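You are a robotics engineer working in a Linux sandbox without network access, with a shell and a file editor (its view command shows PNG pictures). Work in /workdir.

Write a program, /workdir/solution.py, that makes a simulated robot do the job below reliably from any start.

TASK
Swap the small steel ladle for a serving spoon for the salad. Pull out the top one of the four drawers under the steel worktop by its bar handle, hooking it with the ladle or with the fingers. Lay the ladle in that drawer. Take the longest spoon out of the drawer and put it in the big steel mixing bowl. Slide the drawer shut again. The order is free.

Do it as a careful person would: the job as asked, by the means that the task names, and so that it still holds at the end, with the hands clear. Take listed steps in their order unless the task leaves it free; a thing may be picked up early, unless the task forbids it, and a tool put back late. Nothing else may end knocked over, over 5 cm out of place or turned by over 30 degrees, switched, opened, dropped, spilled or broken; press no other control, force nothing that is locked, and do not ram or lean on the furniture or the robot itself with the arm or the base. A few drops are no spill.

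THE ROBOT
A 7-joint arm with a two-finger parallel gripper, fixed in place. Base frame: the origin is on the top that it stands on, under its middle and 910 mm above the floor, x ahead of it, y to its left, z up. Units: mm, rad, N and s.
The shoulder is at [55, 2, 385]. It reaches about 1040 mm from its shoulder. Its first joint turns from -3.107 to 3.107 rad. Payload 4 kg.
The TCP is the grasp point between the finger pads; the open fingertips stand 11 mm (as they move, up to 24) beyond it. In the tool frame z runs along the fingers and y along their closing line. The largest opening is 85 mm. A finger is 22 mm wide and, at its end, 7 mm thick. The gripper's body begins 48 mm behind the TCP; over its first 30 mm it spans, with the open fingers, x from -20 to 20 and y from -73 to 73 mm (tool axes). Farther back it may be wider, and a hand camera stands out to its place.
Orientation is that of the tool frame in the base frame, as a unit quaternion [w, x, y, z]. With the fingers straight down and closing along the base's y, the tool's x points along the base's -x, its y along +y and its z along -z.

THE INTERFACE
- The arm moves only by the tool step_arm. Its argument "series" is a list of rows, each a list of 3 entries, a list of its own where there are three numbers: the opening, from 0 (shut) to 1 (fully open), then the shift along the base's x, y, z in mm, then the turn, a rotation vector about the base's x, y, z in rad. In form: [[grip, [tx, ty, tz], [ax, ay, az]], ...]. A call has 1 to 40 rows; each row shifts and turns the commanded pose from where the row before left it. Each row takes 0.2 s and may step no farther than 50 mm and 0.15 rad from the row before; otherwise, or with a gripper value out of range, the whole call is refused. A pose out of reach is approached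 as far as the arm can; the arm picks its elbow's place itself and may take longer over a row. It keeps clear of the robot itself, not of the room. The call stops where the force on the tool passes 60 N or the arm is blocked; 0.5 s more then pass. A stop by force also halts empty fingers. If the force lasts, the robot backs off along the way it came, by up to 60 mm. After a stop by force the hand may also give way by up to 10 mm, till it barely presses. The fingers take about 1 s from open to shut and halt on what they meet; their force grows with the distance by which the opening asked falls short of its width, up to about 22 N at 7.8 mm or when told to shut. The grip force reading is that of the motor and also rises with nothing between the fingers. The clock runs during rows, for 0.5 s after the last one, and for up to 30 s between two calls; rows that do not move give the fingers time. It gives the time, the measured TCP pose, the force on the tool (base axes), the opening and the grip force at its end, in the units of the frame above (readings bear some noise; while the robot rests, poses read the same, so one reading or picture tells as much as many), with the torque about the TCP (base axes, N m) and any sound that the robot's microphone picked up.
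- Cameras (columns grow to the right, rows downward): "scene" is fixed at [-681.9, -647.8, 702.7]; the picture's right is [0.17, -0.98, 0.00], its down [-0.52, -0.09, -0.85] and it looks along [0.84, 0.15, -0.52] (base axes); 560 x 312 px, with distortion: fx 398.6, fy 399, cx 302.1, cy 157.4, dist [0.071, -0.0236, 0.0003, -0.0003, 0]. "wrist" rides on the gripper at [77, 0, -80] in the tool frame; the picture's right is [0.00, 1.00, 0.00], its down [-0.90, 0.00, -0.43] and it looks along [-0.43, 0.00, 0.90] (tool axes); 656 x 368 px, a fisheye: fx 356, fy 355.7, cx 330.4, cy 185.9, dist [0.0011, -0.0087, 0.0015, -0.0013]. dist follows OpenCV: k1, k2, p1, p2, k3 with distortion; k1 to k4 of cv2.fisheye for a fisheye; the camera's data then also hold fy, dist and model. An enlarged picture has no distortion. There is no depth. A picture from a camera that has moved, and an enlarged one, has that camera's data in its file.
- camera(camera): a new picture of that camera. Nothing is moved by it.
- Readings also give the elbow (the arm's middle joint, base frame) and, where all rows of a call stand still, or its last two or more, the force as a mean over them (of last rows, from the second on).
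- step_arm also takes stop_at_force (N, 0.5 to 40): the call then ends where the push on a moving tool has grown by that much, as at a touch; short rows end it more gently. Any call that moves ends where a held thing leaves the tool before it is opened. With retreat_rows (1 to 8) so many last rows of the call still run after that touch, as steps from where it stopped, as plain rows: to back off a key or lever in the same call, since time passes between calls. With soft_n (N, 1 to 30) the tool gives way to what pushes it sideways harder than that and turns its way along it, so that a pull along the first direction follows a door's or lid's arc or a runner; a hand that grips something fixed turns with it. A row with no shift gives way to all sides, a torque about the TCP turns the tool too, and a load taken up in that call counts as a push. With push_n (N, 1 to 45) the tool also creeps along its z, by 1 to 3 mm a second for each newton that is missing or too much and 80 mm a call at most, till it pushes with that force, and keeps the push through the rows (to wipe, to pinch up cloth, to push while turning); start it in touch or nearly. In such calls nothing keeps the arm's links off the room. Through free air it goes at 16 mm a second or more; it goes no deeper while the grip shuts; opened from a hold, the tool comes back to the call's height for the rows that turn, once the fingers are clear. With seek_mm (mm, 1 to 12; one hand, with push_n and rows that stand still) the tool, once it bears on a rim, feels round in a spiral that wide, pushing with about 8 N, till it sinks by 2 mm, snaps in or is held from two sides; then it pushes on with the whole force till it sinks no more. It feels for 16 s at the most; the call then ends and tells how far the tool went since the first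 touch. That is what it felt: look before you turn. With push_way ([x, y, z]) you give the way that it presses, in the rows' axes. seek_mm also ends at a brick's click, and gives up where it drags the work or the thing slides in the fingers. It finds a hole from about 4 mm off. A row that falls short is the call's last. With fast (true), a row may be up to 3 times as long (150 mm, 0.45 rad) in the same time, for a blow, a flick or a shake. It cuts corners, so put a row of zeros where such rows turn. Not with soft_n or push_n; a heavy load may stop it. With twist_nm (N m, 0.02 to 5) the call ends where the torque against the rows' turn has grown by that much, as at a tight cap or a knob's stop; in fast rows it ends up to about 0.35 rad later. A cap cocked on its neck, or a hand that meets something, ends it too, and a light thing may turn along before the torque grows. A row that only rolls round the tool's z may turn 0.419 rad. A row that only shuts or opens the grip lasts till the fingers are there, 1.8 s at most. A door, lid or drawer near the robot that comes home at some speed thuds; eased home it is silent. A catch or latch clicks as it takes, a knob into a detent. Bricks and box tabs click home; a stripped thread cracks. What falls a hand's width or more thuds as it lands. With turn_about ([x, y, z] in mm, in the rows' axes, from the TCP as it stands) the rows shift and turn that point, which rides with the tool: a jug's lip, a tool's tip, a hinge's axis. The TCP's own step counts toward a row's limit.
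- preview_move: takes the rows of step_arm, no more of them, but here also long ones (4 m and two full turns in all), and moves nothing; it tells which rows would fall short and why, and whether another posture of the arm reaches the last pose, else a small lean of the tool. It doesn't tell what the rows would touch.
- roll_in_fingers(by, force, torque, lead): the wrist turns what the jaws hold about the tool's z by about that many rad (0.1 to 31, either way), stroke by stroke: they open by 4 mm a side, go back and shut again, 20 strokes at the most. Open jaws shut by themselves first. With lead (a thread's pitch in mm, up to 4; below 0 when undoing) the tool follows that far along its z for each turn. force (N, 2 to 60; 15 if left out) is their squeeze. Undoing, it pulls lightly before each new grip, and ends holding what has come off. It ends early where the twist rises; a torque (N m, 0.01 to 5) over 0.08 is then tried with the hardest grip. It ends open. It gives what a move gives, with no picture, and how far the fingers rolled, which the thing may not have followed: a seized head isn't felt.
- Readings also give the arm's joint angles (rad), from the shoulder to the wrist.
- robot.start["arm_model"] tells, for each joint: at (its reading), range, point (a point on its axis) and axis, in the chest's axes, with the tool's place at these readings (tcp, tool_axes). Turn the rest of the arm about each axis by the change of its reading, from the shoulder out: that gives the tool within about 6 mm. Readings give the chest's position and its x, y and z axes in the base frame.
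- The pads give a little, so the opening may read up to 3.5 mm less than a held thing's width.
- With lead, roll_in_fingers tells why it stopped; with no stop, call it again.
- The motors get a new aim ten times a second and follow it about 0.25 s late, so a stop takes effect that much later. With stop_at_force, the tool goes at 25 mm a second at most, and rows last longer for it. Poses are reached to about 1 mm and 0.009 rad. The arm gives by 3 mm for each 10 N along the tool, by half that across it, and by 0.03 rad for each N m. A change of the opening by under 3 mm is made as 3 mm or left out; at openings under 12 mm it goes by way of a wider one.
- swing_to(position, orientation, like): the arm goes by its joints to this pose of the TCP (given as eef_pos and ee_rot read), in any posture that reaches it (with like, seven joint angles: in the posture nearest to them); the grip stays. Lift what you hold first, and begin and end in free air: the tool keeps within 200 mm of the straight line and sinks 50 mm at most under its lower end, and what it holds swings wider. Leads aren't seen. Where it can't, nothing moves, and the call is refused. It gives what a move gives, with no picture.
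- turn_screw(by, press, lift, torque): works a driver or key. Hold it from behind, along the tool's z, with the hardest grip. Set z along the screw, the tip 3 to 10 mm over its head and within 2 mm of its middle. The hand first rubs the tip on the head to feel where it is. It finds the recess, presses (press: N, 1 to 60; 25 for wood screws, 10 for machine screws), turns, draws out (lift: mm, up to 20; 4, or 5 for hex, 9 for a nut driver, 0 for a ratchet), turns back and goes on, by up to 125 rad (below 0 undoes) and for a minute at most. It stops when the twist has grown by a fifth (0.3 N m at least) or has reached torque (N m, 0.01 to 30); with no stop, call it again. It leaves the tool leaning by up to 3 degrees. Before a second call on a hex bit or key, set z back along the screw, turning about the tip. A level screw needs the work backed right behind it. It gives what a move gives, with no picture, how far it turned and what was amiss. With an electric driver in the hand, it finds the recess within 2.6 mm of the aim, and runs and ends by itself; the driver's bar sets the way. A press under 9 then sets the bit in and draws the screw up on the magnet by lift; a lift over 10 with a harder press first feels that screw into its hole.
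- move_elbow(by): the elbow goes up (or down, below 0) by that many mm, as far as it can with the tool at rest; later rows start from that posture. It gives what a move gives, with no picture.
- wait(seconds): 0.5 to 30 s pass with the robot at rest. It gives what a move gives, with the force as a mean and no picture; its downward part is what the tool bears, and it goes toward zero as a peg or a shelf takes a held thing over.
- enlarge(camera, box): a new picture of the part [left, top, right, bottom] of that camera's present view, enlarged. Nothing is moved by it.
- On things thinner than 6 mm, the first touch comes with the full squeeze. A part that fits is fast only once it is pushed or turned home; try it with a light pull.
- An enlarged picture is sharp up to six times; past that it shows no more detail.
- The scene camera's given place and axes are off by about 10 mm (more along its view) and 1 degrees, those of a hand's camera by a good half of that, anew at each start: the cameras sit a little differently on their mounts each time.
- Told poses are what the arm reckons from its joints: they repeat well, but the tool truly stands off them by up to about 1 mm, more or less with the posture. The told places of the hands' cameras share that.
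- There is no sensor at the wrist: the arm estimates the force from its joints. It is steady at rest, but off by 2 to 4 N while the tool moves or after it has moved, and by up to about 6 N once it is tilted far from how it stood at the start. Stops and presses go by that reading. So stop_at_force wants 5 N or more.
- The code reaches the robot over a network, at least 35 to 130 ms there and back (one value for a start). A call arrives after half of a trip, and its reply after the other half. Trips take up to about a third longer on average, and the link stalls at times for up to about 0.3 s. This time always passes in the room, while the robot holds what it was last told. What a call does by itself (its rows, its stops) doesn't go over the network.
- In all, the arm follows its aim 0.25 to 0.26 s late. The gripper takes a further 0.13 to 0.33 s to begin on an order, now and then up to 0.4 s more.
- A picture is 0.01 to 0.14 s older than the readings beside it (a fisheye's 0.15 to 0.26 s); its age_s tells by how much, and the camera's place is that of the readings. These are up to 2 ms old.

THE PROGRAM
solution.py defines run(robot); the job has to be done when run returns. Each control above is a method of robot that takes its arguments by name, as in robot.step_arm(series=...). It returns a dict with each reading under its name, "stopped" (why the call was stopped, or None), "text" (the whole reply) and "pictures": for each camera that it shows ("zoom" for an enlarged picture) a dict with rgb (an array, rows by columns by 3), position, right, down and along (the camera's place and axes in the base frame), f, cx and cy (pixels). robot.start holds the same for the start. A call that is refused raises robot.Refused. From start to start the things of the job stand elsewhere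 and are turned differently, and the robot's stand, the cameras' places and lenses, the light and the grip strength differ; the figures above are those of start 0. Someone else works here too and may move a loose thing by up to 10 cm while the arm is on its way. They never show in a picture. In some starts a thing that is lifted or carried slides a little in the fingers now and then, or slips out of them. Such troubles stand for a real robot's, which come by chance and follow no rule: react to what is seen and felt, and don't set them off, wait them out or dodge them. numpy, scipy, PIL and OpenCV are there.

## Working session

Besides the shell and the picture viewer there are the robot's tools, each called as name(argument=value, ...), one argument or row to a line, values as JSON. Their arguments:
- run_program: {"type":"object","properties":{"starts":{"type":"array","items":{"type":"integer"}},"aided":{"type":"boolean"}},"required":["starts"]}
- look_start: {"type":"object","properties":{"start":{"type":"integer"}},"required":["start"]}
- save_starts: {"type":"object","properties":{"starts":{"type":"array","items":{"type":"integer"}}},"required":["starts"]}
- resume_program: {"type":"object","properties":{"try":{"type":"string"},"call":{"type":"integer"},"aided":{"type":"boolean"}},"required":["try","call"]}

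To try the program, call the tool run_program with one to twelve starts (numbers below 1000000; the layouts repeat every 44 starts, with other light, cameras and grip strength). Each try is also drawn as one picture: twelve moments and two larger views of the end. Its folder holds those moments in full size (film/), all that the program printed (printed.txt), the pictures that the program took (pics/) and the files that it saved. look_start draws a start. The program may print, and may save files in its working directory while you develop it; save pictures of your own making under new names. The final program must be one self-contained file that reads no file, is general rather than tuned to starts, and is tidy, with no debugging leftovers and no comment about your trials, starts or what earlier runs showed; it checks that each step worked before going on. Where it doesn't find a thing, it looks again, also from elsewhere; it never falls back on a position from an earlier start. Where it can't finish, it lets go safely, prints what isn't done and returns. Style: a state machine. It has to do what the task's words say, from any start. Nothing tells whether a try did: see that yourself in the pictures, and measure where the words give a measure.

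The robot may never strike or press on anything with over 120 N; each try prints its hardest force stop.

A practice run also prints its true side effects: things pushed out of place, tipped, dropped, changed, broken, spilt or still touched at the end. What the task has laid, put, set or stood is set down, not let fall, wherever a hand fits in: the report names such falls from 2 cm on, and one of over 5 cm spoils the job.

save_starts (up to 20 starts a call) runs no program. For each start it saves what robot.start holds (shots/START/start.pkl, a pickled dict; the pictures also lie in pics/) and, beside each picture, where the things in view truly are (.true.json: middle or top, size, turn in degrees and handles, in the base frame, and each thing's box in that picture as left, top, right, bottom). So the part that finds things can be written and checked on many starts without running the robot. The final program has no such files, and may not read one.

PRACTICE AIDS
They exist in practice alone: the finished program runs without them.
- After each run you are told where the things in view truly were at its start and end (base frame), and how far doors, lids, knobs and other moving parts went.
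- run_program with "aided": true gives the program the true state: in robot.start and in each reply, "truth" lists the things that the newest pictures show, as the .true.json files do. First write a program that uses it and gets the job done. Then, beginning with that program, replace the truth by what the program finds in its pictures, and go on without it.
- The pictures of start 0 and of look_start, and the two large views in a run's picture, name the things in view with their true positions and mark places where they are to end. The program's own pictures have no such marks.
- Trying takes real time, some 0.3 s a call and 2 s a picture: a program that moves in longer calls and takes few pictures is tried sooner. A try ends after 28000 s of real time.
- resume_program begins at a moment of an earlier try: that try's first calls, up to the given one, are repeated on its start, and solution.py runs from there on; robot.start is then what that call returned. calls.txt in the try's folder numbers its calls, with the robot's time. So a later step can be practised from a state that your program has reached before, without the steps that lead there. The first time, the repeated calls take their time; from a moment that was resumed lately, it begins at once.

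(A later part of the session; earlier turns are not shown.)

```bash
cd /workdir; cat dev/p_job.py
```

```text
# ---------------------------------------------------------------- the job

State = enum.Enum("State", "SURVEY FIND_DRAWER FIND_THINGS UNLATCH DRAW_OUT TAKE_SPOON PUT_SPOON TAKE_LADLE LAY_LADLE "
                           "SHUT_DRAWER WITHDRAW DONE")
MAX_TRIES = 5
# For trouble in a state: the state to try again from, and the state to go on with once the tries are used up.
ON_TROUBLE = {
    State.SURVEY: (State.SURVEY, State.DONE),
    State.FIND_DRAWER: (State.SURVEY, State.DONE),
    State.FIND_THINGS: (State.FIND_THINGS, State.DONE),
    State.UNLATCH: (State.UNLATCH, State.SHUT_DRAWER),
    State.DRAW_OUT: (State.DRAW_OUT, State.SHUT_DRAWER),
    State.TAKE_SPOON: (State.TAKE_SPOON, State.TAKE_LADLE),
    State.PUT_SPOON: (State.TAKE_SPOON, State.TAKE_LADLE),
    State.TAKE_LADLE: (State.TAKE_LADLE, State.SHUT_DRAWER),
    State.LAY_LADLE: (State.TAKE_LADLE, State.SHUT_DRAWER),
    State.SHUT_DRAWER: (State.SHUT_DRAWER, State.WITHDRAW),
    State.WITHDRAW: (State.WITHDRAW, State.DONE),
}


# A place in the counter's frame to look at: from how far, how much slanting into the counter, and with the whole lens?
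View = collections.namedtuple("View", "place distance slant wide", defaults=(0.0, False))


class Job:
    """The state machine. Each state is a method that checks its own result and returns the next state."""

    def __init__(self, robot):
        self.robot = robot
        self.arm = Arm(robot)
        self.room = Room(self.arm)
        self.mount = np.zeros(6)
        self.tries = collections.Counter()      # how often each state ran into trouble
        self.takes = collections.Counter()      # how often the fingers went for each utensil
        self.missed = None          # the shape that the last search did not find
        self.side = None            # on which side of the robot, along the counter, the job lies
        self.release = None         # the tool pose at which to let go of a held thing
        self.way_back = []          # tool poses that take a held thing back to where it lay
        self.ladle_laid = False
        self.drawer_shut = True

    def run(self):
        state = State.SURVEY
        while state is not State.DONE:
            try:
                state = getattr(self, state.name.lower())()
            except (Trouble, self.robot.Refused) as trouble:
                print(f"{state.name}: {trouble}")
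                self.get_clear()
                self.tries[state] += 1
                state = ON_TROUBLE[state][self.tries[state] >= MAX_TRIES]
        undone = [words for words, done in (("the longest spoon is not in the bowl", self.room.spoon_in_bowl),
                                            ("the ladle is not in the drawer", self.ladle_laid),
                                            ("the drawer is not shut", self.drawer_shut)) if not done]
        print("Not done: " + "; ".join(undone) + "." if undone else "Done.")

    # ------------------------------------------------------------ moving

    def go(self, p, R):
        """Rises as far as need be, goes across and comes down. The way across is planned anew from the raised posture."""
        arm = self.arm
        for _ in range(4):
            route = plan_route(arm, self.room, p, R, arm.held)
            if route is None:
                break
            if arm.miss(route[0], arm.R) < 8:
                arm.travel(route[1], R)
                arm.line(p, R)
                return
            arm.line(route[0])
        raise OutOfReach("no way there is clear")

    def approach(self, p, R, slow, force=8.0):
        """The last stretch to a pose, slowly and ready for a touch; how far short of it the tool stays."""
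        self.arm.line(p + slow, R, step=25)
        self.arm.follow([(p, R)], step=5, stop_at_force=force)
        return float(np.linalg.norm(self.arm.p - p))

    def back_off(self, distance):
        self.arm.line(self.arm.p - distance * self.arm.R[:, 2], step=25)

    def let_go(self, opening):
        """Lets go of the held thing, draws the hand back, and gives where the thing was left."""
        thing, self.arm.held = self.arm.held.carried(self.arm.p, self.arm.R), None
        self.arm.set_opening(opening)
        self.back_off(110)
        self.arm.set_opening(FULL_OPENING)
        return thing

    def get_clear(self):
        """After trouble: takes a held thing back to where it lay, and draws the empty hand away."""
        arm, failures = self.arm, (Trouble, self.robot.Refused)
        with contextlib.suppress(*failures):
            if arm.held is not None:
                self.go(*self.way_back[0])
                arm.follow(self.way_back[1:-1], step=20)
                self.approach(*self.way_back[-1], self.way_back[-2][0] - self.way_back[-1][0])
                self.let_go(PICK_OPENING)
                return
        with contextlib.suppress(*failures):
            if arm.held is not None:
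                arm.follow([(arm.p + (FLOOR - arm.p[2]) * UP, arm.R)], step=5, stop_at_force=8)
        arm.held = None
        with contextlib.suppress(*failures):
            if arm.grip == 0 and arm.opening > EMPTY:
                arm.set_opening(HANDLE_OPENING)
            if self.room.frame is not None and arm.p[2] < 200:
                self.back_off(90)
        with contextlib.suppress(*failures):
            if arm.p[2] < 60:
                arm.line(arm.p + 60 * UP)
            arm.set_opening(FULL_OPENING)

    # ------------------------------------------------------------ looking

    def snap(self, wide):
        """What the hand camera shows once the arm has come to rest: all of it, or its middle square enlarged."""
        self.arm.note(self.robot.wait(seconds=0.5))
        if wide:
            return self.robot.camera(camera="wrist")["pictures"]["wrist"]
        height, width = self.robot.start["pictures"]["wrist"]["rgb"].shape[:2]
        box = [(width - height) // 2, 0, (width + height) // 2, height]
        return self.robot.enlarge(camera="wrist", box=box)["pictures"]["zoom"]

    def picture(self, wide=False):
        return Picture(self.snap(wide), self.mount, self.arm.opening)

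    def look(self, views):
        """Pictures of the views that are in reach."""
        pictures, frame = [], self.room.frame
        for view in views:
            pose = plan_view(self.arm, self.room, frame.at(*view.place), view.distance, view.slant * frame.y - UP)
            if pose is not None:
                with contextlib.suppress(OutOfReach):
                    self.go(*pose)
                    pictures.append(self.picture(view.wide))
        return pictures

    def search(self, find, *rounds):
        """Takes the views of one round after another till find gives something for a round's pictures; else None."""
        found = (find(pictures) for pictures in map(self.look, rounds) if pictures)
        return next((result for result in found if result is not None), None)

    def worktop_views(self):
        """Rounds of views that cover more and more of the worktop."""
        return ([View((x * self.side, 170, 0), 500) for x in (-190, 190)],
                [View((x * self.side, 140, 0), 420, 0.35) for x in (130, -130)],
                [View((x * self.side, 200, 0), 480) for x in (-430, 430)])

    def drawer_views(self):
        """Rounds of views of the open drawer: from above, then slanting in under the worktop."""
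        middle = (FRONT_WALL - self.room.pulled + EDGE) / 2
        return ([View((x * self.side, middle, FLOOR), 460) for x in (-110, 110)],
                [View((0, EDGE - 50, FLOOR), 480, 0.6)],
                [View((x * self.side, EDGE, FLOOR), 400, 0.9) for x in (-130, 130)])

    def inspect(self, thing):
        """Looks from close by at where a utensil is thought to lie; gives it as it is seen, and how well it shows."""
        room, height = self.room, thing.ground()
        for _ in range(2):
            x, y, _ = room.frame.local(thing.ends().mean(axis=0))
            hidden = room.frame.local(thing.at(thing.shape.points))[:, 1].max() - EDGE + 25 if height == FLOOR else 0
            slant = max(hidden, 0) / 110 + 0.1 * (sum(self.tries.values()) % 3)
            views = ([View((x, y, height), 360, slant + more)] for more in (0, 0.25, 0.5))
            seen, quality = self.search(lambda pictures: find_lying(thing.shape, pictures, room, height, thing),
                                        *views) or (None, 0.0)
            if quality < MAYBE or np.linalg.norm(seen.origin - thing.origin) < 40:
                break
            thing = seen
        return seen, quality

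    def seek(self, shape, rounds, expected=None):
        """A lying utensil, checked from close by: the first that surely shows, else the likeliest; or None.

        Once a search has missed it, it may show less well.
        """
        best = (None, LIKELY - 0.05 * (self.missed is shape))
        if expected is not None:
            best = highest([best, self.inspect(expected)])
        for views in rounds:
            if best[1] > SURE:
                break
            thing, quality = find_lying(shape, self.look(views), self.room, views[0].place[2])
            if quality > MAYBE:
                seen, close = self.inspect(thing)
                agrees = close > MAYBE and np.abs(seen.ends() - thing.ends()).max() < 15
                best = highest([best, (seen, max(close, quality) if agrees else close)])
        self.missed = shape if best[0] is None else None
        return best[0]

    def seek_bowl(self):
        room = self.room
        rounds = [] if room.bowl is None else [[View(room.frame.local(room.bowl.top), 400)]]
        bowl = self.search(lambda pictures: find_bowl(pictures, room), *rounds, *self.worktop_views())
        if bowl is None:
            raise Trouble("the mixing bowl is not to be seen")
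        room.bowl = bowl

    def seek_spoon_in_bowl(self):
        """Looks into the bowl and notes whether the spoon is in it."""
        def find(pictures):
            room.bowl = find_bowl(pictures, room) or room.bowl
            return find_in_bowl(pictures[0], room)

        room = self.room
        place = room.frame.local(room.bowl.top)
        room.spoon_in_bowl = self.search(find, [View(place, 400)], [View(place, 350, 0.3)])
        return room.spoon_in_bowl

    def measure_pull(self):
        """How far the drawer is out. What the arm reckons is finer than a picture, so it stands if the picture agrees."""
        room = self.room
        views = ((room.pulled, 0.35 if room.pulled < 60 else 0.1), (room.pulled, 0.7), (100, 0.4), (330, 0.2))
        seen = self.search(lambda pictures: find_pull(pictures[0], room.frame),
                           *([View((0, -out, BAR_HEIGHT), 340, slant)] for out, slant in views))
        if seen is None:
            raise Trouble("the drawer's handle is not to be seen")
        if abs(seen - room.pulled) > 7:
            room.pulled = max(seen, 0.0)
        return room.pulled

    # ------------------------------------------------------------ picking up

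    def plan_take(self, thing, height, plan_release):
        """A grasp of a utensil, the poses that lift it to this height, and the pose at which to let it go; or None."""
        grip = thing.shape.grips[self.takes[thing.shape] % 2]
        for p, R in itertools.islice(grasps(self.arm, self.room, thing, grip), 100):
            held = thing.in_tool(p, R)
            lift = plan_lift(self.arm, self.room, held, p, R, height)
            release = lift and plan_release(thing, held)
            if release:
                return p, R, lift, release
        return None

    def draw_near(self, thing):
        """Draws a utensil that cannot be grasped from under the worktop, or from too far off."""
        arm = self.arm
        drag = (plan_rake if thing.ground() == FLOOR else plan_fetch)(arm, self.room, thing)
        if drag is None:
            raise Trouble(f"the {thing.shape.name} is out of reach")
        arm.set_opening(drag.opening)
        self.go(drag.p + drag.away, drag.R)
        if self.approach(drag.p, drag.R, 50 * unit(drag.away), force=6) > 10:
            raise Trouble("the fingers met something on their way down")
        arm.set_opening(0)
        arm.follow([(arm.p + drag.shift, drag.R)], step=4, stop_at_force=12)
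        arm.set_opening(drag.opening)
        arm.line(arm.p + 5 * UP + 0.2 * drag.away)
        arm.line(arm.p + 0.7 * drag.away, step=25)
        arm.set_opening(FULL_OPENING)

    def take(self, thing, height, plan_release):
        """Takes a utensil by its handle and lifts it to this height."""
        arm, name = self.arm, thing.shape.name
        plan = self.plan_take(thing, height, plan_release)
        for _ in range(4):
            if plan is None:
                self.draw_near(thing)
                thing, quality = self.inspect(thing)
                if quality < LIKELY:
                    raise Trouble(f"the {name} is no longer to be seen")
                plan = self.plan_take(thing, height, plan_release)
        if plan is None:
            raise Trouble(f"no grasp of the {name} is in reach")
        p, R, lift, self.release = plan
        self.go(p - HOVER * R[:, 2], R)
        self.takes[thing.shape] += 1
        self.close_in(p, R)
        if arm.set_opening(0) > 22:
            raise Trouble(f"the fingers shut on something wider than the {name}'s handle")
        arm.held, self.way_back = thing.in_tool(p, R), lift[::-1] + [(p, R)]
        if not (arm.follow(lift[:1], step=8) and arm.follow(lift[1:], step=25)):
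            raise Trouble(f"the {name} does not come free")

    def close_in(self, p, R):
        """Brings the fingers down round a handle; a hand that leans narrows them on the way to keep them off the top."""
        slow = -60 * R[:, 2]
        for opening in CLOSING_STEPS:
            back = max(lowest_point(p, R, CLOSING_STEPS[-1]) - lowest_point(p, R, opening), 0) / -R[2, 2]
            self.arm.set_opening(opening)
            if self.approach(p - back * R[:, 2], R, slow + back * R[:, 2]) > 6:
                raise Trouble("the fingers met something on their way down")
            if back < 1:
                return
            slow = self.arm.p - p

    # ------------------------------------------------------------ states

    def survey(self):
        """Looks down from high up where the scene camera points, to learn the hand camera's mount and the top's edge."""
        arm, start, room = self.arm, self.robot.start["pictures"], self.room
        scene = start["scene"]
        aim = scene["position"] - scene["along"] * scene["position"][2] / scene["along"][2]
        attempt = self.tries[State.SURVEY] + self.tries[State.FIND_DRAWER]
        bearing = np.arctan2(aim[1], aim[0]) + 0.15 * attempt * (-1) ** attempt
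        shots = []
        for out in (heading(bearing + offset) for offset in (-0.3, 0.3, 0.0)):
            pose = camera_pose(arm.shoulder * [1, 1, 0] + 430 * out + 530 * UP, -UP, out)
            (arm.travel if room.frame is None else self.go)(*pose)
            shots.append(self.snap(wide=True))
        mount = find_mount([Picture(shot, self.mount, None) for shot in shots + [start["wrist"]]])
        eye, p, R = Picture(shots[-1], mount, None).eye, arm.p, arm.R
        for spin in (turn(out, 0.65 * np.sign(arm.joints[0])), turn(UP, 1.5)):
            arm.travel(eye + spin @ (p - eye), spin @ R)
            shots.append(self.snap(wide=True))
        *downwards, aside, spun = (Picture(shot, mount, arm.opening) for shot in shots)
        self.mount = find_turn(downwards[-1], spun, aside, mount)
        for picture in downwards + [spun]:
            picture.set_mount(self.mount)
        room.frame = find_edge(downwards + [spun])
        if room.frame is None:
            raise Trouble("the worktop's edge is not to be seen")
        self.side = np.sign(np.dot(aim, room.frame.x))
        return State.FIND_DRAWER

    def find_drawer(self):
        """Looks along the front under the worktop for the stack of four drawers."""
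        room = self.room
        along = self.search(lambda pictures: find_drawers(pictures[0], room.frame),
                            *([View((x * self.side, 0, -160), 430, 1.0, wide=True)] for x in (560, 750, 350)))
        if along is None:
            raise Trouble("the drawers are not to be seen")
        room.frame = Frame(room.frame.at(along, 0, 0), room.frame.y)
        return State.FIND_THINGS

    def find_things(self):
        """Looks over the worktop, sets the frame right by its edge, and finds the bowl and the ladle."""
        room, pictures = self.room, self.look(self.worktop_views()[0])
        if pictures:
            room.frame = fit_edge(pictures, room.frame)
            room.bowl = find_bowl(pictures, room)
        if room.bowl is None:
            self.seek_bowl()
        ladle, quality = find_lying(LADLE, pictures, room, 0.0)
        room.ladle = ladle if quality > SURE else self.seek(LADLE, self.worktop_views())
        if room.ladle is None:
            raise Trouble("the ladle is not to be seen")
        return State.UNLATCH

    def unlatch(self):
        """Takes the bar between the fingers and pulls the drawer off its catch, far enough to hook it from above."""
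        arm, room = self.arm, self.room
        if self.measure_pull() > UNLATCHED - 15:
            return State.DRAW_OUT
        moves = HandleMoves(arm, room)
        angles = moves.pinch_angles(UNLATCHED)
        p, R = moves.pinch(*angles, room.pulled)
        self.go(p - 100 * R[:, 2], R)
        arm.set_opening(HANDLE_OPENING)
        if self.approach(p, R, -35 * R[:, 2], force=12) > 6 or not 7 < arm.set_opening(0) < 16:
            raise Trouble("the fingers did not get round the bar")
        self.drawer_shut = False
        off_catch = moves.pinch(*angles, min(room.pulled + 50, UNLATCHED))
        if arm.follow([off_catch], step=3):
            arm.follow([moves.pinch(*angles, UNLATCHED)], step=12, start=off_catch)
        room.pulled += np.dot(p - arm.p, room.frame.y)
        arm.set_opening(HANDLE_OPENING)
        self.back_off(70)
        arm.set_opening(FULL_OPENING)
        if self.measure_pull() < UNLATCHED - 15:
            raise Trouble("the drawer did not follow the hand")
        return State.DRAW_OUT

    def draw_out(self):
        """Hooks the shut fingers behind the bar and draws the drawer out as far as the arm can push it back from."""
        arm, room = self.arm, self.room
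        moves = HandleMoves(arm, room)
        goal = moves.longest_pull()
        if self.tries[State.DRAW_OUT] and self.measure_pull() > goal - 25:
            return State.TAKE_SPOON
        p, R = moves.hook(room.pulled, gap=4)
        arm.set_opening(0)
        self.go(p - 80 * R[:, 2], R)
        if self.approach(p, R, -40 * R[:, 2], force=10) > 6:
            raise Trouble("the fingers did not get behind the bar")
        path = [moves.hook(pulled) for pulled in np.linspace(room.pulled + 15, goal - 20, 5)]
        if arm.follow(path, step=14):
            arm.follow([moves.hook(goal - 3)], step=5, stop_at_force=12, start=path[-1])
        room.pulled += np.dot(p - arm.p, room.frame.y)
        arm.follow([(arm.p + 2 * room.frame.y, arm.R)])
        self.back_off(110)
        arm.set_opening(FULL_OPENING)
        if self.measure_pull() < goal - 25:
            raise Trouble("the drawer did not come all the way")
        return State.TAKE_SPOON

    def take_spoon(self):
        """Looks where the bowl is by now and that it is empty, then takes the spoon from wherever it lies."""
        arm, room = self.arm, self.room
        if self.seek_spoon_in_bowl():
            return State.TAKE_LADLE
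        spoon = self.seek(SPOON, self.drawer_views() + self.worktop_views())
        if spoon is None:
            raise Trouble("the longest spoon is not to be seen")
        self.take(spoon, 170, lambda _, held: plan_lean(arm, room, held))
        return State.PUT_SPOON

    def put_spoon(self):
        """Leans the spoon in the bowl; looks from over the bowl, and again before letting go, that it has stayed."""
        def stayed():
            return moved < 6 or bowl_shows(self.picture(wide=True), room)

        arm, room, moved = self.arm, self.room, np.inf
        for _ in range(4):
            pose = plan_lean(arm, room, arm.held)
            if pose is None:
                raise Trouble("the bowl is out of reach with this hold of the spoon")
            p, R = pose
            self.go(p + 150 * UP, R)
            if stayed():
                if self.approach(p, R, 110 * UP) < 40 and stayed():
                    break
                arm.line(p + 150 * UP, R, step=15)
            before = room.bowl
            self.seek_bowl()
            moved = np.linalg.norm(room.bowl.top - before.top)
        else:
            raise Trouble("the spoon does not go into the bowl")
        room.spoon_in_bowl = self.let_go(30)
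        if not self.seek_spoon_in_bowl():
            raise Trouble("the spoon is not to be seen in the bowl")
        return State.TAKE_LADLE

    def take_ladle(self):
        """Maps the free part of the drawer's floor, then takes the ladle from wherever it lies."""
        room = self.room
        from_above, *slanting = self.drawer_views()
        floor_map = self.search(lambda pictures: FloorMap(pictures, room), from_above)
        if floor_map is None:
            raise Trouble("the drawer's floor is not to be seen")
        ladle = self.seek(LADLE, (from_above, *self.worktop_views(), *slanting), room.ladle)
        if ladle is None:
            raise Trouble("the ladle is not to be seen")
        room.ladle, self.ladle_laid = ladle, ladle.ground() == FLOOR
        self.take(ladle, 110, lambda thing, held: plan_lay(self.arm, room, thing, held, floor_map))
        self.ladle_laid = False
        return State.LAY_LADLE

    def lay_ladle(self):
        p, R = self.release
        self.go(p + (130 - p[2]) * UP, R)
        self.approach(p, R, 35 * UP)
        ladle = self.let_go(PICK_OPENING)
        if self.seek(LADLE, self.drawer_views(), ladle) is None:
            raise Trouble("the ladle is not to be seen in the drawer")
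        self.ladle_laid = True
        return State.SHUT_DRAWER

    def shut_drawer(self):
        """Pushes on the bar with the shut fingers, and eases the drawer home till its catch clicks."""
        arm, room = self.arm, self.room
        if self.drawer_shut:
            return State.WITHDRAW
        moves, force = HandleMoves(arm, room), min(25 + 8 * self.tries[State.SHUT_DRAWER], 40)
        lean = moves.push_lean(self.measure_pull()) or 0.7
        p, R = moves.push(lean, room.pulled, gap=9)
        arm.set_opening(0)
        self.go(p - 100 * R[:, 2], R)
        if self.approach(p, R, -40 * R[:, 2], force=10) > 6:
            raise Trouble("the fingers did not get in front of the bar")
        path = [moves.push(lean, pulled) for pulled in np.linspace(room.pulled + 9, min(room.pulled + 9, 25), 6)]
        if arm.follow(path, step=14):
            arm.follow([moves.push(lean, -25)], step=4, stop_at_force=force, start=path[-1])
        pressed_home = arm.clicked or force == 40
        room.pulled = max(room.pulled + 7 + np.dot(p - arm.p, room.frame.y), 0.0)
        arm.line(arm.p - 15 * room.frame.y - 80 * arm.R[:, 2], step=25)
        arm.set_opening(FULL_OPENING)
        if self.measure_pull() > SHUT or not pressed_home:
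            raise Trouble("the drawer is not home")
        self.drawer_shut = True
        return State.WITHDRAW

    def withdraw(self):
        """Ends high over the bowl, with a last look that the spoon is still in it."""
        self.seek_spoon_in_bowl()
        return State.DONE


def run(robot):
    Job(robot).run()
```

```bash
cd /workdir; cat dev/p_motion.py
```

```text
import collections
import contextlib
import copy
import enum
import functools
import itertools

import cv2
import numpy as np
from scipy import ndimage, optimize
from scipy.spatial.transform import Rotation

UP = np.array([0.0, 0.0, 1.0])
FULL_OPENING = 85.0
EMPTY = 0.8                 # shut fingers that read less than this hold nothing
JOINT_AXES = (UP, (0, 1, 0), -UP, (0, 1, 0), -UP, (0, 1, 0), -UP)
CAMERA_PLACE = np.array([77.0, 0.0, -80.2])
CAMERA_AXES = np.array([[0.0, -0.9025, -0.4307], [1.0, 0.0, 0.0], [0.0, -0.4307, 0.9025]])


class Trouble(Exception):
    """A step did not work."""


class OutOfReach(Trouble):
    """The arm cannot get to a pose."""


# ---------------------------------------------------------------- geometry

def unit(v):
    v = np.asarray(v, float)
    return v / np.linalg.norm(v)


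def level(v):
    """The horizontal unit vector under v."""
    return unit([v[0], v[1], 0.0])


def heading(angle):
    return np.array([np.cos(angle), np.sin(angle), 0.0])


def turn(axis, angle):
    return Rotation.from_rotvec(unit(axis) * angle).as_matrix()


def axes_from(z, x):
    """Right-handed axes with this z, and with x as near as it can be to the given one."""
    z = unit(z)
    x = unit(x - z * np.dot(x, z))
    return np.column_stack([x, np.cross(z, x), z])


def camera_pose(eye, along, top):
    """The tool pose from which the hand camera at eye looks that way over the fingers, its picture's top towards top."""
    along = unit(along)
    down = unit(along * np.dot(top, along) - top)
    R = np.column_stack([np.cross(down, along), down, along]) @ turn([1, 0, 0], -0.13) @ CAMERA_AXES.T
    return eye - R @ CAMERA_PLACE, R


def between(poses, step):
    """Poses about step mm apart on the straight moves from each of the poses to the next."""
    for (p0, R0), (p, R) in zip(poses, poses[1:]):
        spin = Rotation.from_matrix(R @ R0.T).as_rotvec()
        count = int(max(np.linalg.norm(p - p0), 150 * np.linalg.norm(spin)) / step) + 1
        for share in np.arange(1, count + 1) / count:
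            yield p0 + share * (p - p0), Rotation.from_rotvec(share * spin).as_matrix() @ R0


def grid(*ranges):
    """All combinations of values from these ranges, as rows."""
    return np.stack(np.meshgrid(*(np.arange(*r) for r in ranges), indexing="ij"), axis=-1).reshape(-1, len(ranges))


class Frame:
    """The counter's frame: x to the right along its edge, y into it, z up."""

    def __init__(self, origin, inward):
        self.origin = np.array([origin[0], origin[1], 0.0])
        self.y = level(inward)
        self.x = np.cross(self.y, UP)
        self.axes = np.column_stack([self.x, self.y, UP])

    def at(self, x, y, z):
        return self.origin + self.axes @ np.array([x, y, z], float)

    def local(self, points):
        return (np.asarray(points, float) - self.origin) @ self.axes


# ---------------------------------------------------------------- the hand's shape

def tip_reach(opening):
    """How far the fingertips stand beyond the TCP."""
    return 24.0 - 13.0 * (opening / FULL_OPENING) ** 2


def hand_balls(p, R, opening):
    """Centres and radii of balls that outline fingers, gripper, camera and wrist."""
    half, tip = opening / 2, tip_reach(opening)
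    share = opening / FULL_OPENING
    mirrored = [(7.5, half + 3.5, tip - 3.5, 3.5), (7, half + 5, tip - 20, 5), (13, half + 8, tip - 45, 6),
                (6, half + 25, tip - 51, 7), (4, half / 2 + 41, -47 - 17 * share, 7),
                (4, 56 + 6 * share, -64 - 23 * share, 7), (0, 20, -65, 19)]
    balls = [(sx * x, sy * y, z, r) for x, y, z, r in mirrored for sx in (-1, 1) for sy in (-1, 1)]
    balls += [(36 * np.cos(a), 36 * np.sin(a), -87, 6) for a in np.arange(12) * np.pi / 6]
    balls += [(x, y, z, 7) for x in (-46, 89) for y in (-10, 10) for z in (-88, -110)]
    balls += [(65, 0, z, 15) for z in (-96, -130, -175)]
    balls += [(0, 0, z, r) for z, r in ((-122, 42), (-165, 44), (-210, 46), (-260, 48), (-310, 52))]
    balls = np.array(balls, float)
    return p + balls[:, :3] @ R.T, balls[:, 3]


def lowest_point(p, R, opening):
    centres, radii = hand_balls(p, R, opening)
    return (centres[:, 2] - radii).min()


def box_distance(points, low, high):
    beyond = np.maximum(np.asarray(low) - points, points - np.asarray(high))
    return np.linalg.norm(np.maximum(beyond, 0), axis=1) + np.minimum(beyond.max(axis=1), 0)


def segment_distance(points, a, b):
    share = np.clip((points - a) @ (b - a) / np.dot(b - a, b - a), 0, 1)
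    return np.linalg.norm(points - a - share[:, None] * (b - a), axis=1)


# ---------------------------------------------------------------- the arm

class Arm:
    """Moves the tool and keeps the newest readings."""

    def __init__(self, robot):
        self.robot = robot
        model = robot.start["arm_model"]
        points = np.array(model["point"])
        self.shoulder = np.array([*points[0, :2], points[1, 2]]) + robot.start["chest position"]
        self.upper = np.linalg.norm(points[3] - points[1])
        self.fore = np.linalg.norm(points[5] - points[3])
        self.hand = np.linalg.norm(np.array(model["tcp"]) - points[5])
        self.limits = np.array(model["range"])
        self.grip = min(robot.start["opening"] / FULL_OPENING, 1.0)
        self.held = None        # the utensil between the fingers, in tool axes
        self.note(robot.start)

    def note(self, reply):
        w, x, y, z = reply["ee_rot"]
        self.p = np.array(reply["eef_pos"], float)
        self.R = Rotation.from_quat([x, y, z, w]).as_matrix()
        self.joints = np.array(reply["joint angles"])
        self.opening = reply["opening"]
        self.stopped = reply["stopped"]
        self.clicked = "heard: click" in reply["text"]
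        if self.held is not None and self.opening < EMPTY:
            name, self.held = self.held.shape.name, None
            raise Trouble(f"the {name} is not between the fingers")

    def spans(self, places, R, spare=10.0):
        """Whether the wrist is neither too far nor too near with the tool at each of these places."""
        wrists = places - self.hand * R[:, 2] - self.shoulder
        distances = np.linalg.norm(wrists, axis=-1)
        return (distances > 290) & (distances < self.upper + self.fore - spare) & (np.hypot(*wrists.T[:2]) > 150)

    def posture(self, p, R, spare=10.0):
        """Joint angles that reach the pose with the elbow up, or None."""
        if not self.spans(p, R, spare):
            return None
        wrist = p - self.hand * R[:, 2] - self.shoulder
        distance = np.linalg.norm(wrist)
        bend = np.arccos((distance ** 2 - self.upper ** 2 - self.fore ** 2) / (2 * self.upper * self.fore))
        swing = np.arctan2(wrist[1], wrist[0])
        lean = (np.arctan2(np.hypot(*wrist[:2]), wrist[2])
                - np.arctan2(self.fore * np.sin(bend), self.upper + self.fore * np.cos(bend)))
        rest = (turn(UP, swing) @ turn([0, 1, 0], lean + bend)).T @ R @ np.diag([-1.0, -1.0, 1.0])
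        joints = np.array([swing, lean, 0.0, bend, -np.arctan2(rest[1, 2], rest[0, 2]),
                           np.arccos(np.clip(rest[2, 2], -1, 1)), -np.arctan2(rest[2, 1], -rest[2, 0])])
        within = np.all(joints > self.limits[:, 0] + 0.1) and np.all(joints < self.limits[:, 1] - 0.1)
        return joints if within and joints[5] > 0.25 and abs(joints[4]) < 2.4 and abs(joints[6]) < 2.65 else None

    def reaches(self, *poses, spare=10.0):
        """Whether all these poses can be reached one after another without the wrist unwinding."""
        postures = [self.posture(p, R, spare) for p, R in poses]
        return (all(q is not None for q in postures)
                and all(np.abs(a - b).max() < 1.5 for a, b in zip(postures, postures[1:])))

    def raised(self, p, R, height):
        """The point over p at this height or more, drawn in towards the robot as far as the reach demands; or None."""
        if p[2] >= height:
            return p
        points = (p + (height - p[2]) * UP - back * level(p - self.shoulder) for back in range(0, 201, 25))
        return next((point for point in points if self.reaches((point, R), spare=5)), None)

    def balls(self, p, R, opening):
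        """Centres and radii of balls that outline the hand and, with the elbow up, the forearm."""
        centres, radii = hand_balls(p, R, opening)
        wrist = p - self.hand * R[:, 2]
        distance, way = np.linalg.norm(wrist - self.shoulder), unit(wrist - self.shoulder)
        along = min((distance ** 2 + self.upper ** 2 - self.fore ** 2) / (2 * distance), self.upper)
        elbow = self.shoulder + along * way + np.sqrt(max(self.upper ** 2 - along ** 2, 0)) * axes_from(way, UP)[:, 0]
        shares = np.linspace(0.15, 1, 6)
        return np.vstack([centres, wrist + np.outer(shares, elbow - wrist)]), np.append(radii, 50 + 20 * shares)

    def tool_pose(self, joints):
        p, R = self.shoulder, np.eye(3)
        for axis, angle, length in zip(JOINT_AXES, joints, (0, self.upper, 0, self.fore, 0, self.hand, 0)):
            R = R @ turn(axis, angle)
            p = p + length * R[:, 2]
        return p, R @ np.diag([-1.0, -1.0, 1.0])

    def follow(self, poses, step=40.0, start=None, **options):
        """Goes through the poses on straight lines; True if nothing stopped it.

        A tool under load stands off its commanded pose: start then gives that pose.
        """
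        rows, (p0, R0) = [], start or (self.p, self.R)
        for p, R in poses:
            shift, spin = p - p0, Rotation.from_matrix(R @ R0.T).as_rotvec()
            count = int(max(np.linalg.norm(shift) / step, np.linalg.norm(spin) / min(0.13, step / 200))) + 1
            rows += [[self.grip, (shift / count).tolist(), (spin / count).tolist()]] * count
            p0, R0 = p, R
        rows += [[self.grip, [0, 0, 0], [0, 0, 0]]] * 2
        for first in range(0, len(rows), 40):
            self.note(self.robot.step_arm(series=rows[first:first + 40], **options))
            if self.stopped:
                return False
        return True

    def miss(self, p, R):
        """How far the tool is off a pose, with a turn counted at 100 mm a radian."""
        return np.linalg.norm(self.p - p) + 100 * Rotation.from_matrix(R @ self.R.T).magnitude()

    def check_free(self):
        if self.stopped:
            raise Trouble("the arm met something on its way")

    def line(self, p, R=None, step=40.0):
        """A straight move through free air."""
        R = self.R if R is None else R
        for allowed in (3, 6):
            if self.miss(p, R) > allowed:
                self.follow([(p, R)], step)
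                self.check_free()
        if self.miss(p, R) > 6:
            raise OutOfReach("the arm fell short of its aim")

    def travel(self, p, R):
        """A move through free air; a long one goes by the joints, since on a straight line the elbow may swing out."""
        goal = self.posture(p, R, spare=2.0)
        if goal is None:
            raise OutOfReach("a pose is out of reach")
        change = np.abs(goal - self.joints)
        if change.max() > 0.3:
            for joints in np.linspace(self.joints, goal, 2 + int(max(change[:6].max() / 0.7, change[6] / 1.3)))[1:]:
                self.swing(joints)
        self.line(p, R)

    def swing(self, joints):
        p, R = self.tool_pose(joints)
        x, y, z, w = Rotation.from_matrix(R).as_quat()
        try:
            self.note(self.robot.swing_to(position=p.tolist(), orientation=[w, x, y, z], like=joints.tolist()))
        except self.robot.Refused:
            self.follow([(p, R)])
        self.check_free()

    def set_opening(self, opening):
        self.grip = float(np.clip(opening / FULL_OPENING, 0, 1))
        self.note(self.robot.step_arm(series=[[self.grip, [0, 0, 0], [0, 0, 0]]]))
        return self.opening
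```

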